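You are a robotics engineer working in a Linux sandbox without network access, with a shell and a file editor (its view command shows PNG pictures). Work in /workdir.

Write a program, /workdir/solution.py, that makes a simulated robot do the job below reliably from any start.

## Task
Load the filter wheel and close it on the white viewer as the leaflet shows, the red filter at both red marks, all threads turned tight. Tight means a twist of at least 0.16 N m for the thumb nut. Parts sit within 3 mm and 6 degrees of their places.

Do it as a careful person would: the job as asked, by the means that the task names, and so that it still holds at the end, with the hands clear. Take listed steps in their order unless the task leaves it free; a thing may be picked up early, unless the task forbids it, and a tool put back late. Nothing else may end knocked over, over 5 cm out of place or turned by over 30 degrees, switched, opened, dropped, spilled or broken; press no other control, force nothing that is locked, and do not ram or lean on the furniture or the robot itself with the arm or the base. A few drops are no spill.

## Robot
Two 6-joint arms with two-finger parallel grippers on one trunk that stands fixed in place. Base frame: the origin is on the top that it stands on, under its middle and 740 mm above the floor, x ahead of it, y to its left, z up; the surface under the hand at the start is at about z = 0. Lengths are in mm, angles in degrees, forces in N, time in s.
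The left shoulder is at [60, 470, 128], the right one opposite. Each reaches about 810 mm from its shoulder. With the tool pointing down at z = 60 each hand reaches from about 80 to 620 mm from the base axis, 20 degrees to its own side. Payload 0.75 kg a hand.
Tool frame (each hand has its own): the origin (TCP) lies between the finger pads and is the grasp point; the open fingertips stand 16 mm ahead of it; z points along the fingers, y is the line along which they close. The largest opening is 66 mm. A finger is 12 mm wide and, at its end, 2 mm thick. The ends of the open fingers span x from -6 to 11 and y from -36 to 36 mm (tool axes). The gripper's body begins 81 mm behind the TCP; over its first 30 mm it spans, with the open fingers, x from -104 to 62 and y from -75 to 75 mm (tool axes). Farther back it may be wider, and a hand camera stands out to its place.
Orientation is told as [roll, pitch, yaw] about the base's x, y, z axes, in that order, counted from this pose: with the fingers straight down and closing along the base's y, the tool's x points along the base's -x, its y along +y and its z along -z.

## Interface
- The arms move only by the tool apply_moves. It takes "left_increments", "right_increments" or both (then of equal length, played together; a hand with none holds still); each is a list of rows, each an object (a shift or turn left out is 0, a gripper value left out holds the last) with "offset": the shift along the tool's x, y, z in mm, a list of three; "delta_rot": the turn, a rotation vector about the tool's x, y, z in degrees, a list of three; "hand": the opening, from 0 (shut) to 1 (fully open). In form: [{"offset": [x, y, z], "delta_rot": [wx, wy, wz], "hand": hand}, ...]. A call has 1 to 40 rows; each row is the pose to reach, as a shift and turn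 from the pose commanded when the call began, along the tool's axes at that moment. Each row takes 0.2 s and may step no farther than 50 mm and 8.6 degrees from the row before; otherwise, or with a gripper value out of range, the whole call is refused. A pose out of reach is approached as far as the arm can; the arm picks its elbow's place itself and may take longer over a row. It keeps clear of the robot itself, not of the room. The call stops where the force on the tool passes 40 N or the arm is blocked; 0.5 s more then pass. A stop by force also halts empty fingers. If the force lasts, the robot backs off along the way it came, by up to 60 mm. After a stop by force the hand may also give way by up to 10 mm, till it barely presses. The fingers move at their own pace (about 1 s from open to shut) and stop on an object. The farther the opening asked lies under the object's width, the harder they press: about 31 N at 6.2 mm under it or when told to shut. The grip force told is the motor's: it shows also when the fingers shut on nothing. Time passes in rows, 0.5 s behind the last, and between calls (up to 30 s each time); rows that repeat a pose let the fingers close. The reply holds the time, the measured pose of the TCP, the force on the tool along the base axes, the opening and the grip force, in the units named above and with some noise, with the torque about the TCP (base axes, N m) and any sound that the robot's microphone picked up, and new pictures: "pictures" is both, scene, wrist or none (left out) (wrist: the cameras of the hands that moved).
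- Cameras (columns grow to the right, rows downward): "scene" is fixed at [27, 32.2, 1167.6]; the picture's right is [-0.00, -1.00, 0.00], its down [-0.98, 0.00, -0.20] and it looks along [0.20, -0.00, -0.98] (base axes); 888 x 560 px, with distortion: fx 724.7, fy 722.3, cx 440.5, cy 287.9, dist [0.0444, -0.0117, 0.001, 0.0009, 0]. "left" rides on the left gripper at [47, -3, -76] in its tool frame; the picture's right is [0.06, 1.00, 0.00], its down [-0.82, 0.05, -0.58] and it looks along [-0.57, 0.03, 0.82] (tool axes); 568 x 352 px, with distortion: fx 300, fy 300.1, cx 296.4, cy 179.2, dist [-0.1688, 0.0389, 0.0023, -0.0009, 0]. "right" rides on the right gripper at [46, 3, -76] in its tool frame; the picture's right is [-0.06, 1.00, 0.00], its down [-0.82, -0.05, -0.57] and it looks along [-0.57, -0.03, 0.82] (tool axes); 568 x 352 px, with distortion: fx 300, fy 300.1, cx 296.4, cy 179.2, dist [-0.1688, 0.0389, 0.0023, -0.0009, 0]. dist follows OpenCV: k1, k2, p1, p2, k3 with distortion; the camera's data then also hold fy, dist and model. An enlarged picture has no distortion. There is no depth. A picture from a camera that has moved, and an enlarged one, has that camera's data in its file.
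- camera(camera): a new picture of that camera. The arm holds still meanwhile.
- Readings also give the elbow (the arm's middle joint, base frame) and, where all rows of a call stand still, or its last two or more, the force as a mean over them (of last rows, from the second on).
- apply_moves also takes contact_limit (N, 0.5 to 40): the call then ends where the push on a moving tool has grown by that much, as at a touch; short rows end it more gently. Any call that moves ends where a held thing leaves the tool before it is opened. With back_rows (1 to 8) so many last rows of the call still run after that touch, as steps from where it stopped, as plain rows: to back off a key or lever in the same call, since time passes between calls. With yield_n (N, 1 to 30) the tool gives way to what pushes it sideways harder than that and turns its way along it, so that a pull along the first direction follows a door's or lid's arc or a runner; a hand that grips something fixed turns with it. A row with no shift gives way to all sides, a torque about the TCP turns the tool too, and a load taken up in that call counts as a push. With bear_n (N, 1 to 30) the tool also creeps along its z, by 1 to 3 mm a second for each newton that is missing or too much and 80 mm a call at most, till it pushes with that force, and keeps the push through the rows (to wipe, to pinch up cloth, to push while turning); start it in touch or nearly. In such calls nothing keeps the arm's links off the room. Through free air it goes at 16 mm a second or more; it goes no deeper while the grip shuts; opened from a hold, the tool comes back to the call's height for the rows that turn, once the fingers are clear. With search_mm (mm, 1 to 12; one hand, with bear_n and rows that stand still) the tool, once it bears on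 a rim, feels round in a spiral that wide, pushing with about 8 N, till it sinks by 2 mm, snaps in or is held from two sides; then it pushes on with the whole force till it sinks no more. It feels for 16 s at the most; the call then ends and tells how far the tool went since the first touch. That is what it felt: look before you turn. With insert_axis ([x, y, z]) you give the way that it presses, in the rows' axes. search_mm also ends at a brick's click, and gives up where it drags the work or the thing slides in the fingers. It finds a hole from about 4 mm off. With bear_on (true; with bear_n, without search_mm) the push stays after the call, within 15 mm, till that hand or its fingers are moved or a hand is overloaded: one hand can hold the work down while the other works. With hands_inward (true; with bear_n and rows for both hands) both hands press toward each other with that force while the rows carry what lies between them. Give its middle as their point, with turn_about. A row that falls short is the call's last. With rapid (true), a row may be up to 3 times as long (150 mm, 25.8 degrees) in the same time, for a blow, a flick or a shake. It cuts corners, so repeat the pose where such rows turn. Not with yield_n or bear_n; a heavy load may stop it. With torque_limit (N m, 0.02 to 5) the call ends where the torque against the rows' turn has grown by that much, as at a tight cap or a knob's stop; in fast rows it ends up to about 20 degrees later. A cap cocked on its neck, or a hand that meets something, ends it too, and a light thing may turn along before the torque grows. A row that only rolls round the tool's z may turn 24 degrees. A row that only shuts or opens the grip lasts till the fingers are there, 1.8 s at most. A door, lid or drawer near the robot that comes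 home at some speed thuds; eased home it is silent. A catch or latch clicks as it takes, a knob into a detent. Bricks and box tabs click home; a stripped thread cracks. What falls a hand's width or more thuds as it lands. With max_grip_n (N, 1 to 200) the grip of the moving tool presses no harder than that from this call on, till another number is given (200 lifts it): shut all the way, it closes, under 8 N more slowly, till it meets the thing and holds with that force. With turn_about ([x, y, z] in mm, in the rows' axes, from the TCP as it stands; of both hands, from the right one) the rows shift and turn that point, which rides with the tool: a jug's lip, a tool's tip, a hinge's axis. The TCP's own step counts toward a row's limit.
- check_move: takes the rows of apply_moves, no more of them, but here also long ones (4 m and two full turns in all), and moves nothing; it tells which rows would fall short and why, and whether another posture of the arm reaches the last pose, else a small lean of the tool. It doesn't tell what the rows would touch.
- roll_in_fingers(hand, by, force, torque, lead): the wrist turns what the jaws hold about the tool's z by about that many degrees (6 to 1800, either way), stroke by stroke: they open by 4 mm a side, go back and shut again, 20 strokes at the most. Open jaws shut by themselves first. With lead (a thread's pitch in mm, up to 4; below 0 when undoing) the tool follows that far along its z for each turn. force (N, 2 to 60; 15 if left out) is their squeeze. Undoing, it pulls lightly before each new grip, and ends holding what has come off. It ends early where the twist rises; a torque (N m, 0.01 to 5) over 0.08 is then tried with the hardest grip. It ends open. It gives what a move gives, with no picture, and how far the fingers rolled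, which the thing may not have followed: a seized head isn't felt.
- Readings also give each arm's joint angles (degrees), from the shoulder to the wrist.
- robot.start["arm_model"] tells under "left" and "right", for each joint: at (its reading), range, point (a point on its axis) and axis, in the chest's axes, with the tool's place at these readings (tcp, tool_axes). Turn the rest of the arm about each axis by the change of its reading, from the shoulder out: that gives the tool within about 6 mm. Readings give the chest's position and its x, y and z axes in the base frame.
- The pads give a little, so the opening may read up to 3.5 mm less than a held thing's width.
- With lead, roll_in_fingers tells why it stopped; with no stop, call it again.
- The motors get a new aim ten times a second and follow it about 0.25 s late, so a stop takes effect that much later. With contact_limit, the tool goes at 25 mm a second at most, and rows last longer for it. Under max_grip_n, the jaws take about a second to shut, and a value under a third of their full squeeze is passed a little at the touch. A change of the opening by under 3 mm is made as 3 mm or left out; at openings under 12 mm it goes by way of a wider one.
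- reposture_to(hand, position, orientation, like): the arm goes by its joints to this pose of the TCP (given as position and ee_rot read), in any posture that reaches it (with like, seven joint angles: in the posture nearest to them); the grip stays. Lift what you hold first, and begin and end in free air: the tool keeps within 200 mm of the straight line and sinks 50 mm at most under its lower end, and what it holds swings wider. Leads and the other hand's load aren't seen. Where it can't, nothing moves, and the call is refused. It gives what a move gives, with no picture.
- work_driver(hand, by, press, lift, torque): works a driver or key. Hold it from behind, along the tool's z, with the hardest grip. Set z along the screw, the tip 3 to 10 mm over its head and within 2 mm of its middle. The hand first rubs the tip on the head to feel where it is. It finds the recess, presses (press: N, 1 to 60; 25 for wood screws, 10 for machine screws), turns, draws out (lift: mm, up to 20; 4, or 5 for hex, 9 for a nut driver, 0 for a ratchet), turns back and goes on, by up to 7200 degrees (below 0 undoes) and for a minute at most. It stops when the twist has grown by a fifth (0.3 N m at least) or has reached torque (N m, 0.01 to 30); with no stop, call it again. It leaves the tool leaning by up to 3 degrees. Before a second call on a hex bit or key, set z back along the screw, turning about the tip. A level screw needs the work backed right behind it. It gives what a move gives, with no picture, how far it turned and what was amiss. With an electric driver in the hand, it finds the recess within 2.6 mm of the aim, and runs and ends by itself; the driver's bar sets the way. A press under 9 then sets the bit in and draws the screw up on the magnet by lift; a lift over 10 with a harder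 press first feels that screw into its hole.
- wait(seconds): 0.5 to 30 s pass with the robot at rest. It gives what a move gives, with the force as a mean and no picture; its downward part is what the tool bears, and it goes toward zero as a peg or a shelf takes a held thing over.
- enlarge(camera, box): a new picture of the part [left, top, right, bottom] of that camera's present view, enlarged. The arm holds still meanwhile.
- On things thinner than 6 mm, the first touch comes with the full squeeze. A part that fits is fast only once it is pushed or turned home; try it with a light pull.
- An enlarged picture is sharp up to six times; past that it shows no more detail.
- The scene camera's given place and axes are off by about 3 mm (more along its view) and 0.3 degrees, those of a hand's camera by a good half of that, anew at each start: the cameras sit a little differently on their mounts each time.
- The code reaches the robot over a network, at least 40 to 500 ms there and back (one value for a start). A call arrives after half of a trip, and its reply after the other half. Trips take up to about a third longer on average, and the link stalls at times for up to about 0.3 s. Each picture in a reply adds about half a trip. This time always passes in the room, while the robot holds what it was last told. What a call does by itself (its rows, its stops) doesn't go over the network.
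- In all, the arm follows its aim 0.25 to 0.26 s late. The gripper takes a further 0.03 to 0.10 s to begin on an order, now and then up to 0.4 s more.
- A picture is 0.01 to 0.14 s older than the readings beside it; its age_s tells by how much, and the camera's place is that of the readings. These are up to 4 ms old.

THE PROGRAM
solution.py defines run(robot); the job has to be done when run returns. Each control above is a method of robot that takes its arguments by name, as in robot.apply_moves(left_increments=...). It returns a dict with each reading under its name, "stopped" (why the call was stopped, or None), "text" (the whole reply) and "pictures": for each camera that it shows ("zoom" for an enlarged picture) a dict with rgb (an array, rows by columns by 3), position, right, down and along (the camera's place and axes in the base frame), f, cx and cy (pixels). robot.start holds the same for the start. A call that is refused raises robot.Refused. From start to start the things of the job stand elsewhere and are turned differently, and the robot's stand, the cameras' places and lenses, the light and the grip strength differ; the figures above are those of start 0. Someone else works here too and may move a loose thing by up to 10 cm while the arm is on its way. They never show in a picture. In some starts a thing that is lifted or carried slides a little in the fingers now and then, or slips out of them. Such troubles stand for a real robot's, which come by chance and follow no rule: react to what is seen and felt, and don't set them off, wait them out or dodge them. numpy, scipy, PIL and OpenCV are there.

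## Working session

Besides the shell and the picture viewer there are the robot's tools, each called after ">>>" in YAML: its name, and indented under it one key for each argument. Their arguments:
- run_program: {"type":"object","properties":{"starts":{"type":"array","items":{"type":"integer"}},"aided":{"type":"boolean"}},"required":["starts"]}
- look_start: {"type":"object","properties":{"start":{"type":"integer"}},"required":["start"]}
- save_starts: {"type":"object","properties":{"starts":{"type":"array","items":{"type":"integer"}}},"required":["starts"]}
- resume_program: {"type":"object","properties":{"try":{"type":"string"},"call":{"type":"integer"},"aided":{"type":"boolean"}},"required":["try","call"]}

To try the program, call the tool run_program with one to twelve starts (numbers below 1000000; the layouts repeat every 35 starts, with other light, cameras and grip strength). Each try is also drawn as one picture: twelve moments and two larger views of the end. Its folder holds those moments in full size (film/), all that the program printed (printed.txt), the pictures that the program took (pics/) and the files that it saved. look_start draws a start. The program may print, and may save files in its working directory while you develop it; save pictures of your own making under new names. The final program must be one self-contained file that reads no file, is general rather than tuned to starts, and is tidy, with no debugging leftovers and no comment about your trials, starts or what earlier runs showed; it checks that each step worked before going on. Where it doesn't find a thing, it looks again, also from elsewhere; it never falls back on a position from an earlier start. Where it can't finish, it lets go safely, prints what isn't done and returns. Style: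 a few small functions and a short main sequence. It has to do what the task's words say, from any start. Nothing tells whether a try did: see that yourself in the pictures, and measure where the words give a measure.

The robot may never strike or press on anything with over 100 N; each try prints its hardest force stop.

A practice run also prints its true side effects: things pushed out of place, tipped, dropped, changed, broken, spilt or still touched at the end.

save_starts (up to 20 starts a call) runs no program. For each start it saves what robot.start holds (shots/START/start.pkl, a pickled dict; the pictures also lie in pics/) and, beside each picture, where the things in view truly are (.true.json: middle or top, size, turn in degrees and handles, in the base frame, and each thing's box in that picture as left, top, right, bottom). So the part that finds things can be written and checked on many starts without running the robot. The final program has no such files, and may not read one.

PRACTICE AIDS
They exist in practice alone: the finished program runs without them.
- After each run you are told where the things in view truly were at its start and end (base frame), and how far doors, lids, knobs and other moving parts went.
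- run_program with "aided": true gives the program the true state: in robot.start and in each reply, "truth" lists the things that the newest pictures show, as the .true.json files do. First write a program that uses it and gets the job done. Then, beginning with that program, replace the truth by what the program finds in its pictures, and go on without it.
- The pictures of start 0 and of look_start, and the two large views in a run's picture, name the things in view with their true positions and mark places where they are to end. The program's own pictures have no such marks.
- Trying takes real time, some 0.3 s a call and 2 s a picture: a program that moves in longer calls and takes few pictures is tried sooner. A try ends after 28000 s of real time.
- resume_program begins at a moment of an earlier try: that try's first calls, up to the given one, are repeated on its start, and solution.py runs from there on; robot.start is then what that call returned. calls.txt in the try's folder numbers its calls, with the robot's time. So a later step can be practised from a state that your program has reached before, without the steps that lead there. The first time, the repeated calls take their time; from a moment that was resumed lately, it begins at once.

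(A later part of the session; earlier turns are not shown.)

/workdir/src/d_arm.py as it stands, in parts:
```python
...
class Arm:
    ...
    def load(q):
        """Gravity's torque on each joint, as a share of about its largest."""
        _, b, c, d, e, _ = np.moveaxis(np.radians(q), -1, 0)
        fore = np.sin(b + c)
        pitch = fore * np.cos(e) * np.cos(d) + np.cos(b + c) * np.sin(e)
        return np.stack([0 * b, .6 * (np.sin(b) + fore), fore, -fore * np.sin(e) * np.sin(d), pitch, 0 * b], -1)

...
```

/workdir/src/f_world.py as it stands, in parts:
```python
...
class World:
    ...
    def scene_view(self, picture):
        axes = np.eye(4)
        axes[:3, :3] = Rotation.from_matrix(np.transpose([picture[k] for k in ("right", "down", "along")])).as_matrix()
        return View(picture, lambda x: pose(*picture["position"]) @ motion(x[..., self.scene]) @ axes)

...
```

View /workdir/tmp/a.png

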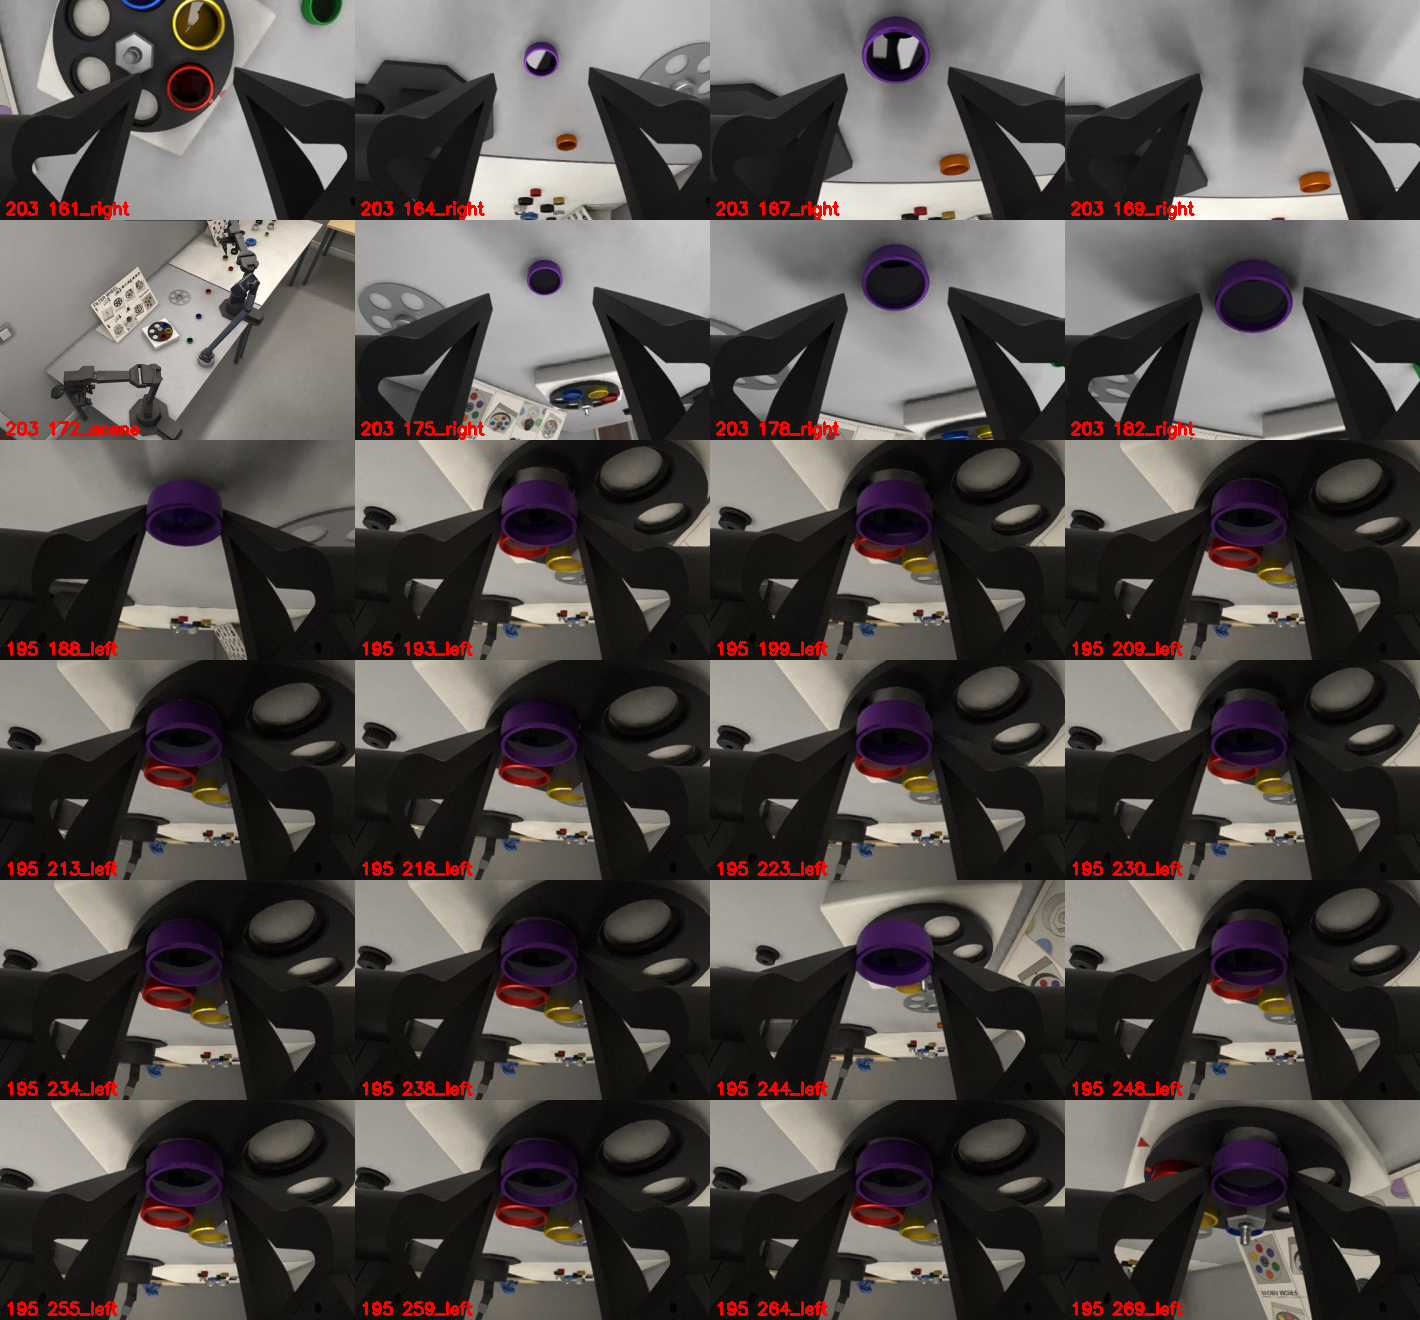

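>>> run_program:
  starts: [204,205,206,207,208,209,210,211,212,213,214,215]

```text
start 204: the program ran to its end; ended at 620 s after 378 calls; force stops 0; side effects: none; picture: runs/053_start204/film.png
truly, at the start (base frame, mm): filter viewer middle [402.0, 35.0, 44.0], turned -92.0 degrees; filter wheel middle [156.0, 279.0, 15.0], turned 107.0 degrees; red filter middle [179.0, -345.0, 8.0], turned -107.0 degrees; yellow filter middle [349.0, 325.0, 8.0], turned -127.0 degrees; blue filter middle [488.0, 422.0, 8.0], turned 97.0 degrees; orange filter middle [339.0, -373.0, 8.0], turned 80.0 degrees; green filter middle [178.0, 30.0, 8.0], turned 109.0 degrees; purple filter middle [122.0, -90.0, 8.0], turned -176.0 degrees; wheel cover middle [378.0, -202.0, 8.0], turned 9.0 degrees; thumb nut middle [248.0, 49.0, 9.0], turned 165.0 degrees; leaflet middle [614.0, 50.0, 133.0], turned -90.0 degrees
truly, at the end (base frame, mm): filter viewer middle [402.0, 35.0, 44.0], turned -92.0 degrees; filter wheel middle [403.0, 36.0, 57.0], turned -92.0 degrees; red filter middle [351.0, 38.0, 53.0], turned 97.0 degrees; yellow filter middle [375.0, -8.0, 53.0], turned -169.0 degrees; blue filter middle [427.0, -10.0, 53.0], turned 54.0 degrees; orange filter middle [455.0, 33.0, 53.0], turned 111.0 degrees; green filter middle [430.0, 79.0, 53.0], turned -178.0 degrees; purple filter middle [379.0, 82.0, 53.0], turned 106.0 degrees; wheel cover middle [403.0, 36.0, 68.0], turned 28.0 degrees; thumb nut middle [402.0, 35.0, 86.0], turned 159.0 degrees; aperture ring middle [270.0, -880.0, 9.0], turned -90.0 degrees; large lens cell middle [390.0, -860.0, 10.0], turned -90.0 degrees

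start 205: the program ran to its end; ended at 583 s after 375 calls; force stops 0; side effects: none; picture: runs/053_start205/film.png
truly, at the start (base frame, mm): filter viewer middle [352.0, -19.0, 44.0], turned 81.0 degrees; filter wheel middle [383.0, 199.0, 15.0], turned -81.0 degrees; red filter middle [247.0, -430.0, 8.0], turned -142.0 degrees; yellow filter middle [240.0, 276.0, 8.0], turned -104.0 degrees; blue filter middle [319.0, 392.0, 8.0], turned -161.0 degrees; orange filter middle [453.0, -477.0, 8.0], turned -128.0 degrees; green filter middle [256.0, -169.0, 8.0], turned -157.0 degrees; purple filter middle [162.0, -243.0, 8.0], turned 18.0 degrees; wheel cover middle [381.0, -311.0, 8.0], turned -96.0 degrees; thumb nut middle [233.0, 340.0, 9.0], turned -11.0 degrees; leaflet middle [589.0, -84.0, 133.0], turned -90.0 degrees
truly, at the end (base frame, mm): filter viewer middle [351.0, -19.0, 44.0], turned 81.0 degrees; filter wheel middle [351.0, -19.0, 57.0], turned 81.0 degrees; yellow filter middle [384.0, 21.0, 53.0], turned -155.0 degrees; blue filter middle [333.0, 29.0, 53.0], turned 162.0 degrees; green filter middle [319.0, -60.0, 53.0], turned -163.0 degrees; purple filter middle [370.0, -68.0, 53.0], turned 10.0 degrees; wheel cover middle [351.0, -20.0, 68.0], turned -99.0 degrees; thumb nut middle [351.0, -19.0, 86.0], turned -14.0 degrees

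start 206: the program ran to its end; ended at 629 s after 407 calls; force stops 0; side effects: none; picture: runs/053_start206/film.png
truly, at the start (base frame, mm): filter viewer middle [284.0, 51.0, 44.0], turned 7.0 degrees; filter wheel middle [307.0, 247.0, 15.0], turned -91.0 degrees; red filter middle [193.0, -347.0, 8.0], turned 94.0 degrees; yellow filter middle [13.0, 207.0, 8.0], turned -158.0 degrees; blue filter middle [169.0, 325.0, 8.0], turned 99.0 degrees; orange filter middle [261.0, -406.0, 8.0], turned 174.0 degrees; green filter middle [117.0, -103.0, 8.0], turned -14.0 degrees; purple filter middle [127.0, -232.0, 8.0], turned -167.0 degrees; wheel cover middle [297.0, -174.0, 8.0], turned -6.0 degrees; thumb nut middle [422.0, 400.0, 9.0], turned 145.0 degrees; leaflet middle [539.0, -12.0, 133.0], turned -89.0 degrees
truly, at the end (base frame, mm): filter viewer middle [284.0, 51.0, 44.0], turned 7.0 degrees; filter wheel middle [284.0, 51.0, 57.0], turned 8.0 degrees; red filter middle [291.0, 0.0, 53.0], turned 120.0 degrees; yellow filter middle [332.0, 32.0, 53.0], turned -50.0 degrees; blue filter middle [325.0, 83.0, 53.0], turned 106.0 degrees; orange filter middle [277.0, 102.0, 53.0], turned -20.0 degrees; green filter middle [236.0, 70.0, 53.0], turned -54.0 degrees; purple filter middle [244.0, 19.0, 53.0], turned 126.0 degrees; wheel cover middle [284.0, 51.0, 68.0], turned 8.0 degrees; thumb nut middle [284.0, 51.0, 86.0], turned 102.0 degrees

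start 207: the program ran to its end; ended at 617 s after 400 calls; force stops 0; side effects: none; picture: runs/053_start207/film.png
truly, at the start (base frame, mm): filter viewer middle [326.0, -43.0, 44.0], turned 120.0 degrees; filter wheel middle [375.0, 194.0, 15.0], turned 162.0 degrees; red filter middle [241.0, -457.0, 8.0], turned 21.0 degrees; yellow filter middle [130.0, 213.0, 8.0], turned -36.0 degrees; blue filter middle [343.0, 444.0, 8.0], turned 5.0 degrees; orange filter middle [454.0, -490.0, 8.0], turned -38.0 degrees; green filter middle [161.0, -183.0, 8.0], turned 16.0 degrees; purple filter middle [148.0, -263.0, 8.0], turned -149.0 degrees; wheel cover middle [338.0, -323.0, 8.0], turned -92.0 degrees; thumb nut middle [97.0, 37.0, 9.0], turned 9.0 degrees; leaflet middle [601.0, -103.0, 133.0], turned -89.0 degrees
truly, at the end (base frame, mm): filter viewer middle [326.0, -43.0, 44.0], turned 120.0 degrees; filter wheel middle [326.0, -43.0, 57.0], turned 120.0 degrees; red filter middle [371.0, -18.0, 53.0], turned -2.0 degrees; yellow filter middle [327.0, 9.0, 53.0], turned 32.0 degrees; blue filter middle [282.0, -17.0, 53.0], turned -61.0 degrees; orange filter middle [281.0, -69.0, 53.0], turned 22.0 degrees; green filter middle [326.0, -95.0, 53.0], turned -49.0 degrees; purple filter middle [371.0, -70.0, 53.0], turned -115.0 degrees; wheel cover middle [326.0, -43.0, 68.0], turned -61.0 degrees; thumb nut middle [326.0, -43.0, 86.0], turned -83.0 degrees

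start 208: the program ran to its end; ended at 835 s after 423 calls; force stops 0; side effects: none; picture: runs/053_start208/film.png
truly, at the start (base frame, mm): filter viewer middle [373.0, -9.0, 44.0], turned 89.0 degrees; filter wheel middle [271.0, 224.0, 15.0], turned -86.0 degrees; red filter middle [273.0, -466.0, 8.0], turned -19.0 degrees; yellow filter middle [136.0, 342.0, 8.0], turned 43.0 degrees; blue filter middle [474.0, 273.0, 8.0], turned -166.0 degrees; orange filter middle [539.0, -437.0, 8.0], turned -38.0 degrees; green filter middle [155.0, -169.0, 8.0], turned -8.0 degrees; purple filter middle [234.0, -330.0, 8.0], turned -125.0 degrees; wheel cover middle [404.0, -212.0, 8.0], turned 176.0 degrees; thumb nut middle [466.0, 145.0, 9.0], turned -15.0 degrees; leaflet middle [614.0, -50.0, 133.0], turned -90.0 degrees
truly, at the end (base frame, mm): filter viewer middle [373.0, -9.0, 44.0], turned 89.0 degrees; filter wheel middle [373.0, -9.0, 57.0], turned 90.0 degrees; red filter middle [425.0, -9.0, 53.0], turned 42.0 degrees; yellow filter middle [399.0, 37.0, 53.0], turned -16.0 degrees; blue filter middle [347.0, 36.0, 53.0], turned 154.0 degrees; orange filter middle [321.0, -8.0, 53.0], turned -15.0 degrees; green filter middle [347.0, -54.0, 53.0], turned -97.0 degrees; purple filter middle [399.0, -54.0, 53.0], turned -95.0 degrees; wheel cover middle [373.0, -8.0, 68.0], turned -150.0 degrees; thumb nut middle [373.0, -9.0, 86.0], turned -15.0 degrees

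start 209: the program ran to its end; ended at 693 s after 421 calls; force stops 0; side effects: none; picture: runs/053_start209/film.png
truly, at the start (base frame, mm): filter viewer middle [351.0, -35.0, 44.0], turned 102.0 degrees; filter wheel middle [343.0, 186.0, 15.0], turned -165.0 degrees; red filter middle [259.0, -479.0, 8.0], turned 79.0 degrees; yellow filter middle [109.0, 292.0, 8.0], turned -29.0 degrees; blue filter middle [185.0, 271.0, 8.0], turned 175.0 degrees; orange filter middle [324.0, -486.0, 8.0], turned 13.0 degrees; green filter middle [140.0, -70.0, 8.0], turned 145.0 degrees; purple filter middle [256.0, -363.0, 8.0], turned -142.0 degrees; wheel cover middle [394.0, -305.0, 8.0], turned -103.0 degrees; thumb nut middle [211.0, 172.0, 9.0], turned -101.0 degrees; leaflet middle [585.0, 50.0, 133.0], turned -87.0 degrees
truly, at the end (base frame, mm): filter viewer middle [351.0, -35.0, 44.0], turned 102.0 degrees; filter wheel middle [351.0, -35.0, 57.0], turned 101.0 degrees; red filter middle [402.0, -26.0, 53.0], turned 116.0 degrees; yellow filter middle [368.0, 13.0, 53.0], turned -23.0 degrees; blue filter middle [317.0, 4.0, 53.0], turned 174.0 degrees; orange filter middle [300.0, -45.0, 53.0], turned 53.0 degrees; green filter middle [334.0, -85.0, 53.0], turned 21.0 degrees; purple filter middle [385.0, -75.0, 53.0], turned -87.0 degrees; wheel cover middle [351.0, -35.0, 68.0], turned -78.0 degrees; thumb nut middle [351.0, -35.0, 86.0], turned 146.0 degrees

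start 210: the program ran to its end; ended at 680 s after 392 calls; force stops 0; side effects: none; picture: runs/053_start210/film.png
truly, at the start (base frame, mm): filter viewer middle [326.0, 8.0, 44.0], turned -80.0 degrees; filter wheel middle [310.0, 292.0, 15.0], turned -167.0 degrees; red filter middle [190.0, -374.0, 8.0], turned 99.0 degrees; yellow filter middle [199.0, 488.0, 8.0], turned 144.0 degrees; blue filter middle [492.0, 466.0, 8.0], turned 153.0 degrees; orange filter middle [283.0, -437.0, 8.0], turned 3.0 degrees; green filter middle [241.0, -189.0, 8.0], turned -147.0 degrees; purple filter middle [69.0, -227.0, 8.0], turned 26.0 degrees; wheel cover middle [400.0, -239.0, 8.0], turned -68.0 degrees; thumb nut middle [472.0, 99.0, 9.0], turned 164.0 degrees; leaflet middle [614.0, 50.0, 133.0], turned -90.0 degrees
truly, at the end (base frame, mm): filter viewer middle [326.0, 8.0, 44.0], turned -80.0 degrees; filter wheel middle [327.0, 8.0, 57.0], turned -80.0 degrees; red filter middle [276.0, -1.0, 53.0], turned 72.0 degrees; yellow filter middle [309.0, -40.0, 53.0], turned -136.0 degrees; blue filter middle [360.0, -31.0, 53.0], turned 93.0 degrees; orange filter middle [378.0, 17.0, 53.0], turned 53.0 degrees; green filter middle [344.0, 57.0, 53.0], turned -140.0 degrees; purple filter middle [293.0, 48.0, 53.0], turned -45.0 degrees; wheel cover middle [327.0, 9.0, 68.0], turned -20.0 degrees; thumb nut middle [326.0, 8.0, 86.0], turned -113.0 degrees; aperture ring middle [270.0, -880.0, 9.0], turned -90.0 degrees; large lens cell middle [390.0, -860.0, 10.0], turned -90.0 degrees

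start 211: the program ran to its end; ended at 892 s after 412 calls; force stops 0; side effects: none; picture: runs/053_start211/film.png
truly, at the start (base frame, mm): filter viewer middle [377.0, -48.0, 44.0], turned 121.0 degrees; filter wheel middle [356.0, 241.0, 15.0], turned -110.0 degrees; red filter middle [227.0, -416.0, 8.0], turned -169.0 degrees; yellow filter middle [120.0, 249.0, 8.0], turned -6.0 degrees; blue filter middle [398.0, 461.0, 8.0], turned 18.0 degrees; orange filter middle [380.0, -481.0, 8.0], turned 12.0 degrees; green filter middle [58.0, -80.0, 8.0], turned -168.0 degrees; purple filter middle [172.0, -287.0, 8.0], turned 2.0 degrees; wheel cover middle [383.0, -323.0, 8.0], turned -85.0 degrees; thumb nut middle [224.0, -213.0, 9.0], turned 164.0 degrees; leaflet middle [614.0, -50.0, 133.0], turned -90.0 degrees
truly, at the end (base frame, mm): filter viewer middle [377.0, -48.0, 44.0], turned 121.0 degrees; filter wheel middle [377.0, -48.0, 57.0], turned 120.0 degrees; red filter middle [422.0, -21.0, 53.0], turned -6.0 degrees; yellow filter middle [377.0, 4.0, 53.0], turned -4.0 degrees; blue filter middle [332.0, -22.0, 53.0], turned -29.0 degrees; orange filter middle [380.0, -481.0, 8.0], turned 12.0 degrees; green filter middle [58.0, -80.0, 8.0], turned -168.0 degrees; purple filter middle [239.0, -223.0, 17.0], turned 28.0 degrees; wheel cover middle [383.0, -323.0, 8.0], turned -85.0 degrees; thumb nut middle [223.0, -213.0, 9.0], turned 164.0 degrees
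Starting over with the purple, as a move was stopped: stopped in row 6 (right hand): the held thing left the tool; the commanded pose is now the measured one.
Starting over with the purple, as not found: purple.
Starting over with the purple, as not found: purple.
Stopped, as not found: purple. Not done: the purple filter in its pocket, the green filter in its pocket, the orange filter in its pocket, the red filter at the viewer's red mark, the cover on the wheel, the covered wheel at the red mark, the thumb nut tight

start 212: the program ran to its end; ended at 748 s after 408 calls; force stops 0; side effects: none; picture: runs/053_start212/film.png
truly, at the start (base frame, mm): filter viewer middle [332.0, 2.0, 44.0], turned -82.0 degrees; filter wheel middle [302.0, 215.0, 15.0], turned 164.0 degrees; red filter middle [428.0, -476.0, 8.0], turned -153.0 degrees; yellow filter middle [164.0, 342.0, 8.0], turned -151.0 degrees; blue filter middle [258.0, 376.0, 8.0], turned 83.0 degrees; orange filter middle [590.0, -326.0, 8.0], turned 143.0 degrees; green filter middle [189.0, -126.0, 8.0], turned 79.0 degrees; purple filter middle [157.0, -220.0, 8.0], turned -132.0 degrees; wheel cover middle [398.0, -256.0, 8.0], turned 160.0 degrees; leaflet middle [614.0, 0.0, 133.0], turned -90.0 degrees
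truly, at the end (base frame, mm): filter viewer middle [332.0, 2.0, 44.0], turned -82.0 degrees; filter wheel middle [332.0, 2.0, 57.0], turned -83.0 degrees; red filter middle [281.0, -5.0, 53.0], turned -112.0 degrees; yellow filter middle [313.0, -47.0, 53.0], turned 47.0 degrees; blue filter middle [364.0, -40.0, 53.0], turned 44.0 degrees; orange filter middle [384.0, 8.0, 53.0], turned -173.0 degrees; green filter middle [352.0, 49.0, 53.0], turned 48.0 degrees; purple filter middle [300.0, 43.0, 53.0], turned -158.0 degrees; wheel cover middle [333.0, 2.0, 68.0], turned -143.0 degrees; thumb nut middle [332.0, 2.0, 86.0], turned -155.0 degrees

start 213: the program ran to its end; ended at 697 s after 426 calls; force stops 0; side effects: none; picture: runs/053_start213/film.png
truly, at the start (base frame, mm): filter viewer middle [287.0, 33.0, 44.0], turned -171.0 degrees; filter wheel middle [360.0, 278.0, 15.0], turned 74.0 degrees; red filter middle [168.0, -357.0, 8.0], turned 127.0 degrees; yellow filter middle [249.0, 418.0, 8.0], turned -95.0 degrees; blue filter middle [366.0, 427.0, 8.0], turned 155.0 degrees; orange filter middle [364.0, -367.0, 8.0], turned -129.0 degrees; green filter middle [152.0, -119.0, 8.0], turned -77.0 degrees; purple filter middle [66.0, -216.0, 8.0], turned 27.0 degrees; wheel cover middle [363.0, -189.0, 8.0], turned 72.0 degrees; thumb nut middle [428.0, 79.0, 9.0], turned 77.0 degrees; leaflet middle [604.0, 42.0, 133.0], turned -88.0 degrees
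truly, at the end (base frame, mm): filter viewer middle [205.0, 78.0, 44.0], turned -171.0 degrees; filter wheel middle [205.0, 79.0, 57.0], turned -172.0 degrees; red filter middle [198.0, 130.0, 53.0], turned 64.0 degrees; yellow filter middle [157.0, 97.0, 53.0], turned -146.0 degrees; blue filter middle [165.0, 46.0, 53.0], turned 22.0 degrees; orange filter middle [213.0, 27.0, 53.0], turned -21.0 degrees; green filter middle [253.0, 59.0, 53.0], turned -105.0 degrees; purple filter middle [246.0, 111.0, 53.0], turned -55.0 degrees; wheel cover middle [205.0, 79.0, 68.0], turned -171.0 degrees; thumb nut middle [205.0, 78.0, 86.0], turned 51.0 degrees; large lens cell middle [390.0, -860.0, 10.0], turned -90.0 degrees; aperture ring middle [270.0, -880.0, 9.0], turned -90.0 degrees

start 214: the program ran to its end; ended at 626 s after 379 calls; force stops 0; side effects: none; picture: runs/053_start214/film.png
truly, at the start (base frame, mm): filter viewer middle [285.0, 24.0, 44.0], turned -87.0 degrees; filter wheel middle [329.0, 223.0, 15.0], turned 94.0 degrees; red filter middle [42.0, -285.0, 8.0], turned 142.0 degrees; yellow filter middle [16.0, 139.0, 8.0], turned -111.0 degrees; blue filter middle [97.0, 297.0, 8.0], turned -5.0 degrees; orange filter middle [394.0, -424.0, 8.0], turned -45.0 degrees; green filter middle [234.0, -187.0, 8.0], turned 24.0 degrees; purple filter middle [237.0, -289.0, 8.0], turned -96.0 degrees; wheel cover middle [359.0, -215.0, 8.0], turned 91.0 degrees; thumb nut middle [430.0, 49.0, 9.0], turned -93.0 degrees; leaflet middle [564.0, 0.0, 133.0], turned -90.0 degrees
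truly, at the end (base frame, mm): filter viewer middle [285.0, 24.0, 44.0], turned -87.0 degrees; filter wheel middle [286.0, 24.0, 57.0], turned -89.0 degrees; red filter middle [234.0, 23.0, 53.0], turned 26.0 degrees; yellow filter middle [261.0, -22.0, 53.0], turned -120.0 degrees; blue filter middle [313.0, -20.0, 53.0], turned 140.0 degrees; orange filter middle [338.0, 25.0, 53.0], turned -16.0 degrees; green filter middle [310.0, 70.0, 53.0], turned 28.0 degrees; purple filter middle [259.0, 68.0, 53.0], turned -63.0 degrees; wheel cover middle [286.0, 24.0, 68.0], turned 152.0 degrees; thumb nut middle [285.0, 24.0, 86.0], turned -1.0 degrees

start 215: the program ran to its end; ended at 707 s after 421 calls; force stops 0; side effects: none; picture: runs/053_start215/film.png
truly, at the start (base frame, mm): filter viewer middle [276.0, -7.0, 44.0], turned -7.0 degrees; filter wheel middle [241.0, 248.0, 15.0], turned 124.0 degrees; red filter middle [108.0, -338.0, 8.0], turned -107.0 degrees; yellow filter middle [209.0, 429.0, 8.0], turned 156.0 degrees; blue filter middle [475.0, 307.0, 8.0], turned -99.0 degrees; orange filter middle [343.0, -448.0, 8.0], turned -42.0 degrees; green filter middle [120.0, -173.0, 8.0], turned 112.0 degrees; purple filter middle [23.0, -112.0, 8.0], turned -59.0 degrees; wheel cover middle [313.0, -249.0, 8.0], turned -153.0 degrees; thumb nut middle [405.0, 244.0, 9.0], turned -2.0 degrees; leaflet middle [564.0, 0.0, 133.0], turned -90.0 degrees
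truly, at the end (base frame, mm): filter viewer middle [276.0, -7.0, 44.0], turned -7.0 degrees; filter wheel middle [276.0, -7.0, 57.0], turned -7.0 degrees; red filter middle [269.0, -58.0, 53.0], turned 90.0 degrees; yellow filter middle [317.0, -38.0, 53.0], turned -56.0 degrees; blue filter middle [324.0, 13.0, 53.0], turned -108.0 degrees; orange filter middle [282.0, 44.0, 53.0], turned 12.0 degrees; green filter middle [235.0, 25.0, 53.0], turned 75.0 degrees; purple filter middle [228.0, -27.0, 53.0], turned 108.0 degrees; wheel cover middle [276.0, -7.0, 68.0], turned -128.0 degrees; thumb nut middle [276.0, -7.0, 86.0], turned -30.0 degrees
Starting over with the cover, as a move was stopped: stopped in row 1 (right hand): the held thing left the tool; the commanded pose is now the measured one.
```

```bash
cd /workdir; ls runs/053_start211/pics | grep png | awk -F_ '$1>=165 && $1<=290' | tr '\n' ' '; python3 - <<'E'
import cv2,glob,json,numpy as np
ims=[]
def add(i,t):
    i=cv2.resize(i,(355,220),interpolation=cv2.INTER_AREA); cv2.putText(i,t,(5,214),0,.55,(0,0,255),2); ims.append(i)
for s in (205,213,214,215):
    f=sorted(glob.glob(f'/workdir/runs/053_start{s}/pics/*.png'))[-1]; add(cv2.imread(f),f'{s} end')
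n=0
for f in sorted(glob.glob('/workdir/runs/053_start211/pics/*.png')):
    k=int(f.split('/')[-1][:3])
    if k<170 or n>=12: continue
    p=json.load(open(f[:-3]+'json')); d=np.array([235,-220,15])-p['position']; X=np.array([d@p[a] for a in ('right','down','along')])
    im=cv2.imread(f)
    if X[2]<30: continue
    u=X[:2]/X[2]*p['f']+[p['cx'],p['cy']]
    if not(15<u[0]<im.shape[1]-15 and 15<u[1]<im.shape[0]-15): continue
    if 'zoom' in f and k%2 or 'scene' in f: continue
    r=p['f']/X[2]*70
    add(cv2.resize(cv2.getRectSubPix(im,(int(r*3.2),int(r*2)),tuple(map(float,u))),(710,440),interpolation=cv2.INTER_CUBIC),'211 '+f.split('/')[-1][:-4]); n+=1
while len(ims)%4: ims.append(ims[0]*0)
cv2.imwrite('/workdir/tmp/a.png',np.vstack([np.hstack(ims[i:i+4]) for i in range(0,len(ims),4)]))
E
```

```text
168_left.png 171_left.png 173_left.png 176_left.png 180_left.png 185_left.png 188_left.png 193_left.png 196_right.png 200_right.png 202_right.png 205_right.png 208_right.png 211_right.png 213_right.png 217_right.png 222_right.png 225_right.png 230_right.png 232_right.png 235_right.png 238_right.png 242_right.png 248_scene.png 249_zoom.png 250_zoom.png 251_zoom.png 252_zoom.png 253_zoom.png 254_zoom.png 256_left.png 257_right.png 259_left.png 260_right.png 262_scene.png 263_zoom.png 264_zoom.png 265_zoom.png 266_zoom.png 267_zoom.png 268_zoom.png 270_left.png 271_right.png 274_right.png 277_scene.png 278_zoom.png 279_zoom.png 280_zoom.png 281_zoom.png 282_zoom.png 283_zoom.png 284_left.png 286_right.png 288_left.png 289_right.png 
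```

View /workdir/tmp/a.png

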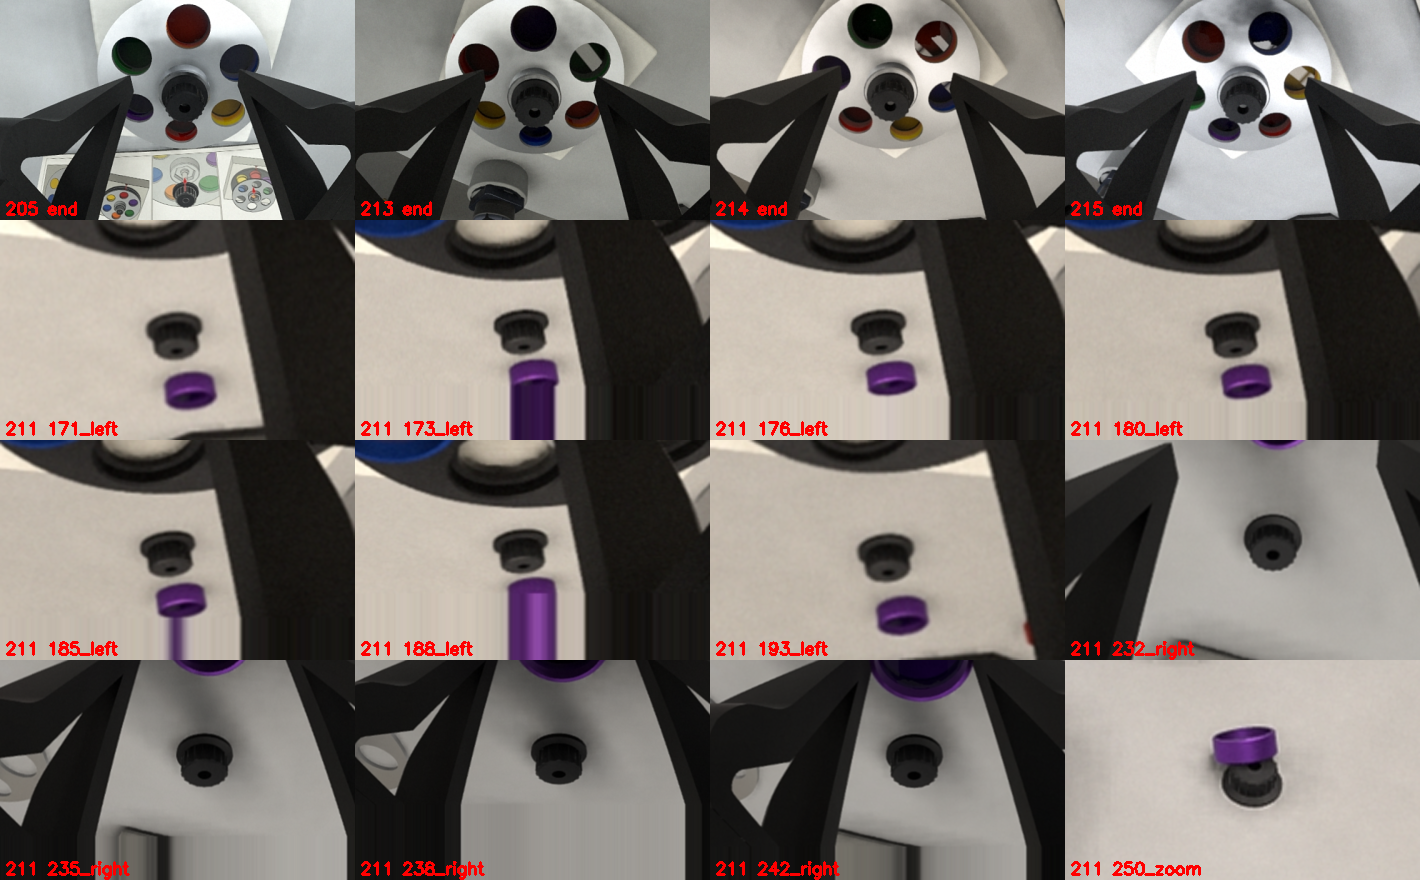

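```bash
cd /workdir && cat src/g_plan.py
```

```text
# ------------------------------------------------------------------ planning

@dataclass
class Handling:
    height: float        # of the fingertips over the part's bottom
    width: float         # between the fingers
    grip_step: int       # turn between the ways to grip it
    seat_step: int       # turn between the ways it fits
    entry: float         # height over its seat at which it meets its guide
    home: float          # height over its seat under which it is safely in
    play: float = 3.5    # how far beside its seat it may seem to be when it is in
    lead: float = 0      # length of the guide's thin end, over the entry
    most_tilt: int = 30  # of the hand that sets it in
    leeway: float = 11   # by how much the fingers open to let it go
    offset: float = 0    # of its axis from the tool's, which a part that is to be turned must not have


HANDLING = dict(wheel=Handling(14, 28, 60, 360, 33, 6, lead=12), cover=Handling(7, 44, 10, 60, 11, 5, leeway=20),
                nut=Handling(8.5, 30, 10, 10, 2.5, 1.4, play=1.4, most_tilt=0, leeway=30),
                **{colour: Handling(6.5, 40, 10, 10, 5, 3.5, offset=PAD) for colour in HUES})
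CARRY = 108          # height of the fingertips, or of a held part's bottom, that clears the viewer's post
# Corners of a hand's body in the tool frame: of the fingers' rail, the camera, the block opposite and the wrist.
BODY = [(22, 78, -57), (-22, 78, -57), (22, 45, -57), (62, 16, -62), (62, 16, -90), (-85, 23, -81), (-104, 23, -110),
        (35, 35, -120), (-35, 35, -120), (35, 35, -180), (-35, 35, -180)]
# Points of a hand, and how far the robot keeps them from the foot of its arm.
KEPT_OFF = np.array([[0, 0, -128, 205], [0, 33, -57, 170], [0, -33, -57, 170]])
STEEPEST = 50        # tilt of a hand, which keeps its camera off the table
FARTHEST = 562       # from a shoulder, for an upright hand on the viewer's post
TOO_COSTLY = 25


@dataclass
class Way:
    cost: float
    arm: Arm
    grip: np.ndarray     # the tool's pose in the part's frame


def grip_pose(how, yaw, tilt):
    """The tool's pose in a part's frame; tilt leans the fingertips toward the direction yaw.

    A leaning finger grips nearer to its lower corner, which keeps that corner off the ground.
    """
    offset = np.interp(tilt, (0, 30, 45), (how.offset, PAD + 3.5, PAD + 6.5))
    return pose(z=how.height, rz=yaw) @ pose(ry=-tilt) @ DOWN @ pose(-offset, z=-TIP)


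def raised(tool, rise):
    return pose(z=rise) @ tool


def headroom(tool):
    return np.maximum(CARRY + 20 - tool[..., 2, 3], 25)


def hovering(tool):
    """The pose straight above a tool pose at which the hand is clear of everything."""
    return raised(tool, headroom(tool))


def overlook(tool):
    """A pose above a tool pose, and so far back that the camera sees what the fingers are going to."""
    rise = headroom(tool)
    back = 30 + rise * tool[..., 2, 0] / np.minimum(tool[..., 2, 2], -.5)
    return pose(-back * tool[..., 1, 1], back * tool[..., 0, 1], rise) @ tool


def hand_points(width):
    """Points on the hand in the tool frame, and the room that each should have."""
    fingers = finger(width, (0, 8, 20, 35, 60))[1::2]
    half, wanted = np.vstack([fingers, BODY]), np.r_[1 + .2 * (TIP - fingers[:, 2]), np.full(len(BODY), 12)]
    return np.vstack([half, half * [1, -1, 1]]), np.tile(wanted, 2)


def room(world, X, but=()):
    """How far the points X are from the camera's stand, the arms' feet and the things."""
    def from_block(P, half, radius, top):
        return np.maximum(radial((abs(P[..., :2]) - half).clip(0)) - radius, P[..., 2] - top)

    gaps = [from_block(X, 0, 52, 70), from_block(X, 0, 32, 900)]
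    for arm in world.arms:
        gaps += [from_block(X - arm.base, 0, 105, -105), from_block(X - arm.base, 0, 55, 40)]
    for thing in world.known():
        if thing not in but and not thing.held():
            P = apply(inv(thing.frame()), X)
            gaps += [from_block(P, *block) for block in thing.shape.blocks]
            if thing.shape is LEAFLET:
                gaps.append(np.max([.5 * P[..., 2] - .87 * P[..., 0], abs(P[..., 1]) - 210, P[..., 2] - 265], 0) - 8)
    return np.min(gaps, 0)


def costs_at(world, arm, thing, tool):
    """Costs of holding a thing with the tool at these poses, and of coming from above; endless if out of reach."""
    tools = np.array([tool, hovering(tool), overlook(tool)])
    q = arm.aim(tools)
    points, wanted = hand_points(HANDLING[thing.name].width + 12)
    gap = (room(world, apply(tools, points), but=[thing]) - wanted).min(-1)
    foot = (norm(apply(arm.forward(q), KEPT_OFF[:, :3]) - arm.base * [1, 1, 0], axis=-1) - KEPT_OFF[:, 3]).min(-1)
    spare = (np.minimum(q - LOWEST[arm.side], HIGHEST[arm.side] - q) * [3, 1, 1, 1, 1, 1]).min(-1)
    costs = (2 * np.exp(-gap / 2) + 20 * np.exp(-foot / 6) + 6 * np.exp(-spare / 12)
             + (q[..., 5] / 120) ** 2 + (q[..., 3] / 40) ** 2 + (6 * tools[..., 2, 1]) ** 2)
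    for balked in arm.balked:
        costs += 15 * np.exp(-(((q - balked) / [10, 10, 15, 25, 15, 30]) ** 2).sum(-1))
    upright = -tools[..., 2, 2] > np.cos(np.radians(STEEPEST + 5))
    short = norm((arm.frame(q=q) - tools)[..., :3, 3], axis=-1)
    stretch = np.exp((28 - q[..., ELBOW]) / 4.5) + short ** 2 / 2
    return np.where(upright & (spare > 0) & (short < 20), costs, np.inf).max(0) + stretch.max(0)


def plan(world, thing, start, seat, most_tilt=STEEPEST, arms=None):
    """The best way to take a thing from the pose start to the pose seat."""
    how = HANDLING[thing.name]
    yaws, turns = np.arange(0, 36, how.grip_step // 10), np.arange(0, 36, how.seat_step // 10)
    tilts, ways = np.arange(0, most_tilt + 1, 5)[:, None], []
    grips = grip_pose(how, np.arange(36) * 10, tilts)
    for arm in arms or world.arms:
        take, leave = (costs_at(world, arm, thing, frame @ grips) for frame in (start, seat))
        costs = take[:, yaws] + leave[:, (yaws[:, None] + turns) % 36].min(-1) + (tilts / 15) ** 2
        ways.append(Way(costs.min(), arm, grips[:, yaws].reshape(-1, 4, 4)[costs.argmin()]))
    return min(ways, key=lambda way: way.cost)


def best_turn(world, thing, seat):
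    """The cost of setting a held thing in a seat, and the turn in it that suits the arm best."""
    turns = pose(rz=np.arange(0, 360, HANDLING[thing.name].seat_step))
    costs = costs_at(world, thing.parent, thing, seat @ turns @ inv(thing.local()))
    return costs.min(), turns[costs.argmin()]


def waystation(world, thing, seat):
    """A free place on the table where a thing can be set down to be gripped anew for its seat."""
    def cost(place):
        there = best_turn(world, thing, place)[0] if thing.held() else plan(world, thing, thing.frame(), place).cost
        return there + min(plan(world, thing, place, seat, HANDLING[thing.name].most_tilt).cost, 1000)

    spots = np.mgrid[120:480:60, -420:421:60, 0:1].reshape(3, -1).T
    gaps = room(world, spots, but=[thing])
    spots = spots[gaps >= min(thing.shape.radius + 25, gaps.max())]
    turns = (0, 90, -90) if thing.shape is WHEEL else (0,)
    return min((pose(*spot, rz=heading(seat) + turn) for spot in spots for turn in turns), key=cost)
```

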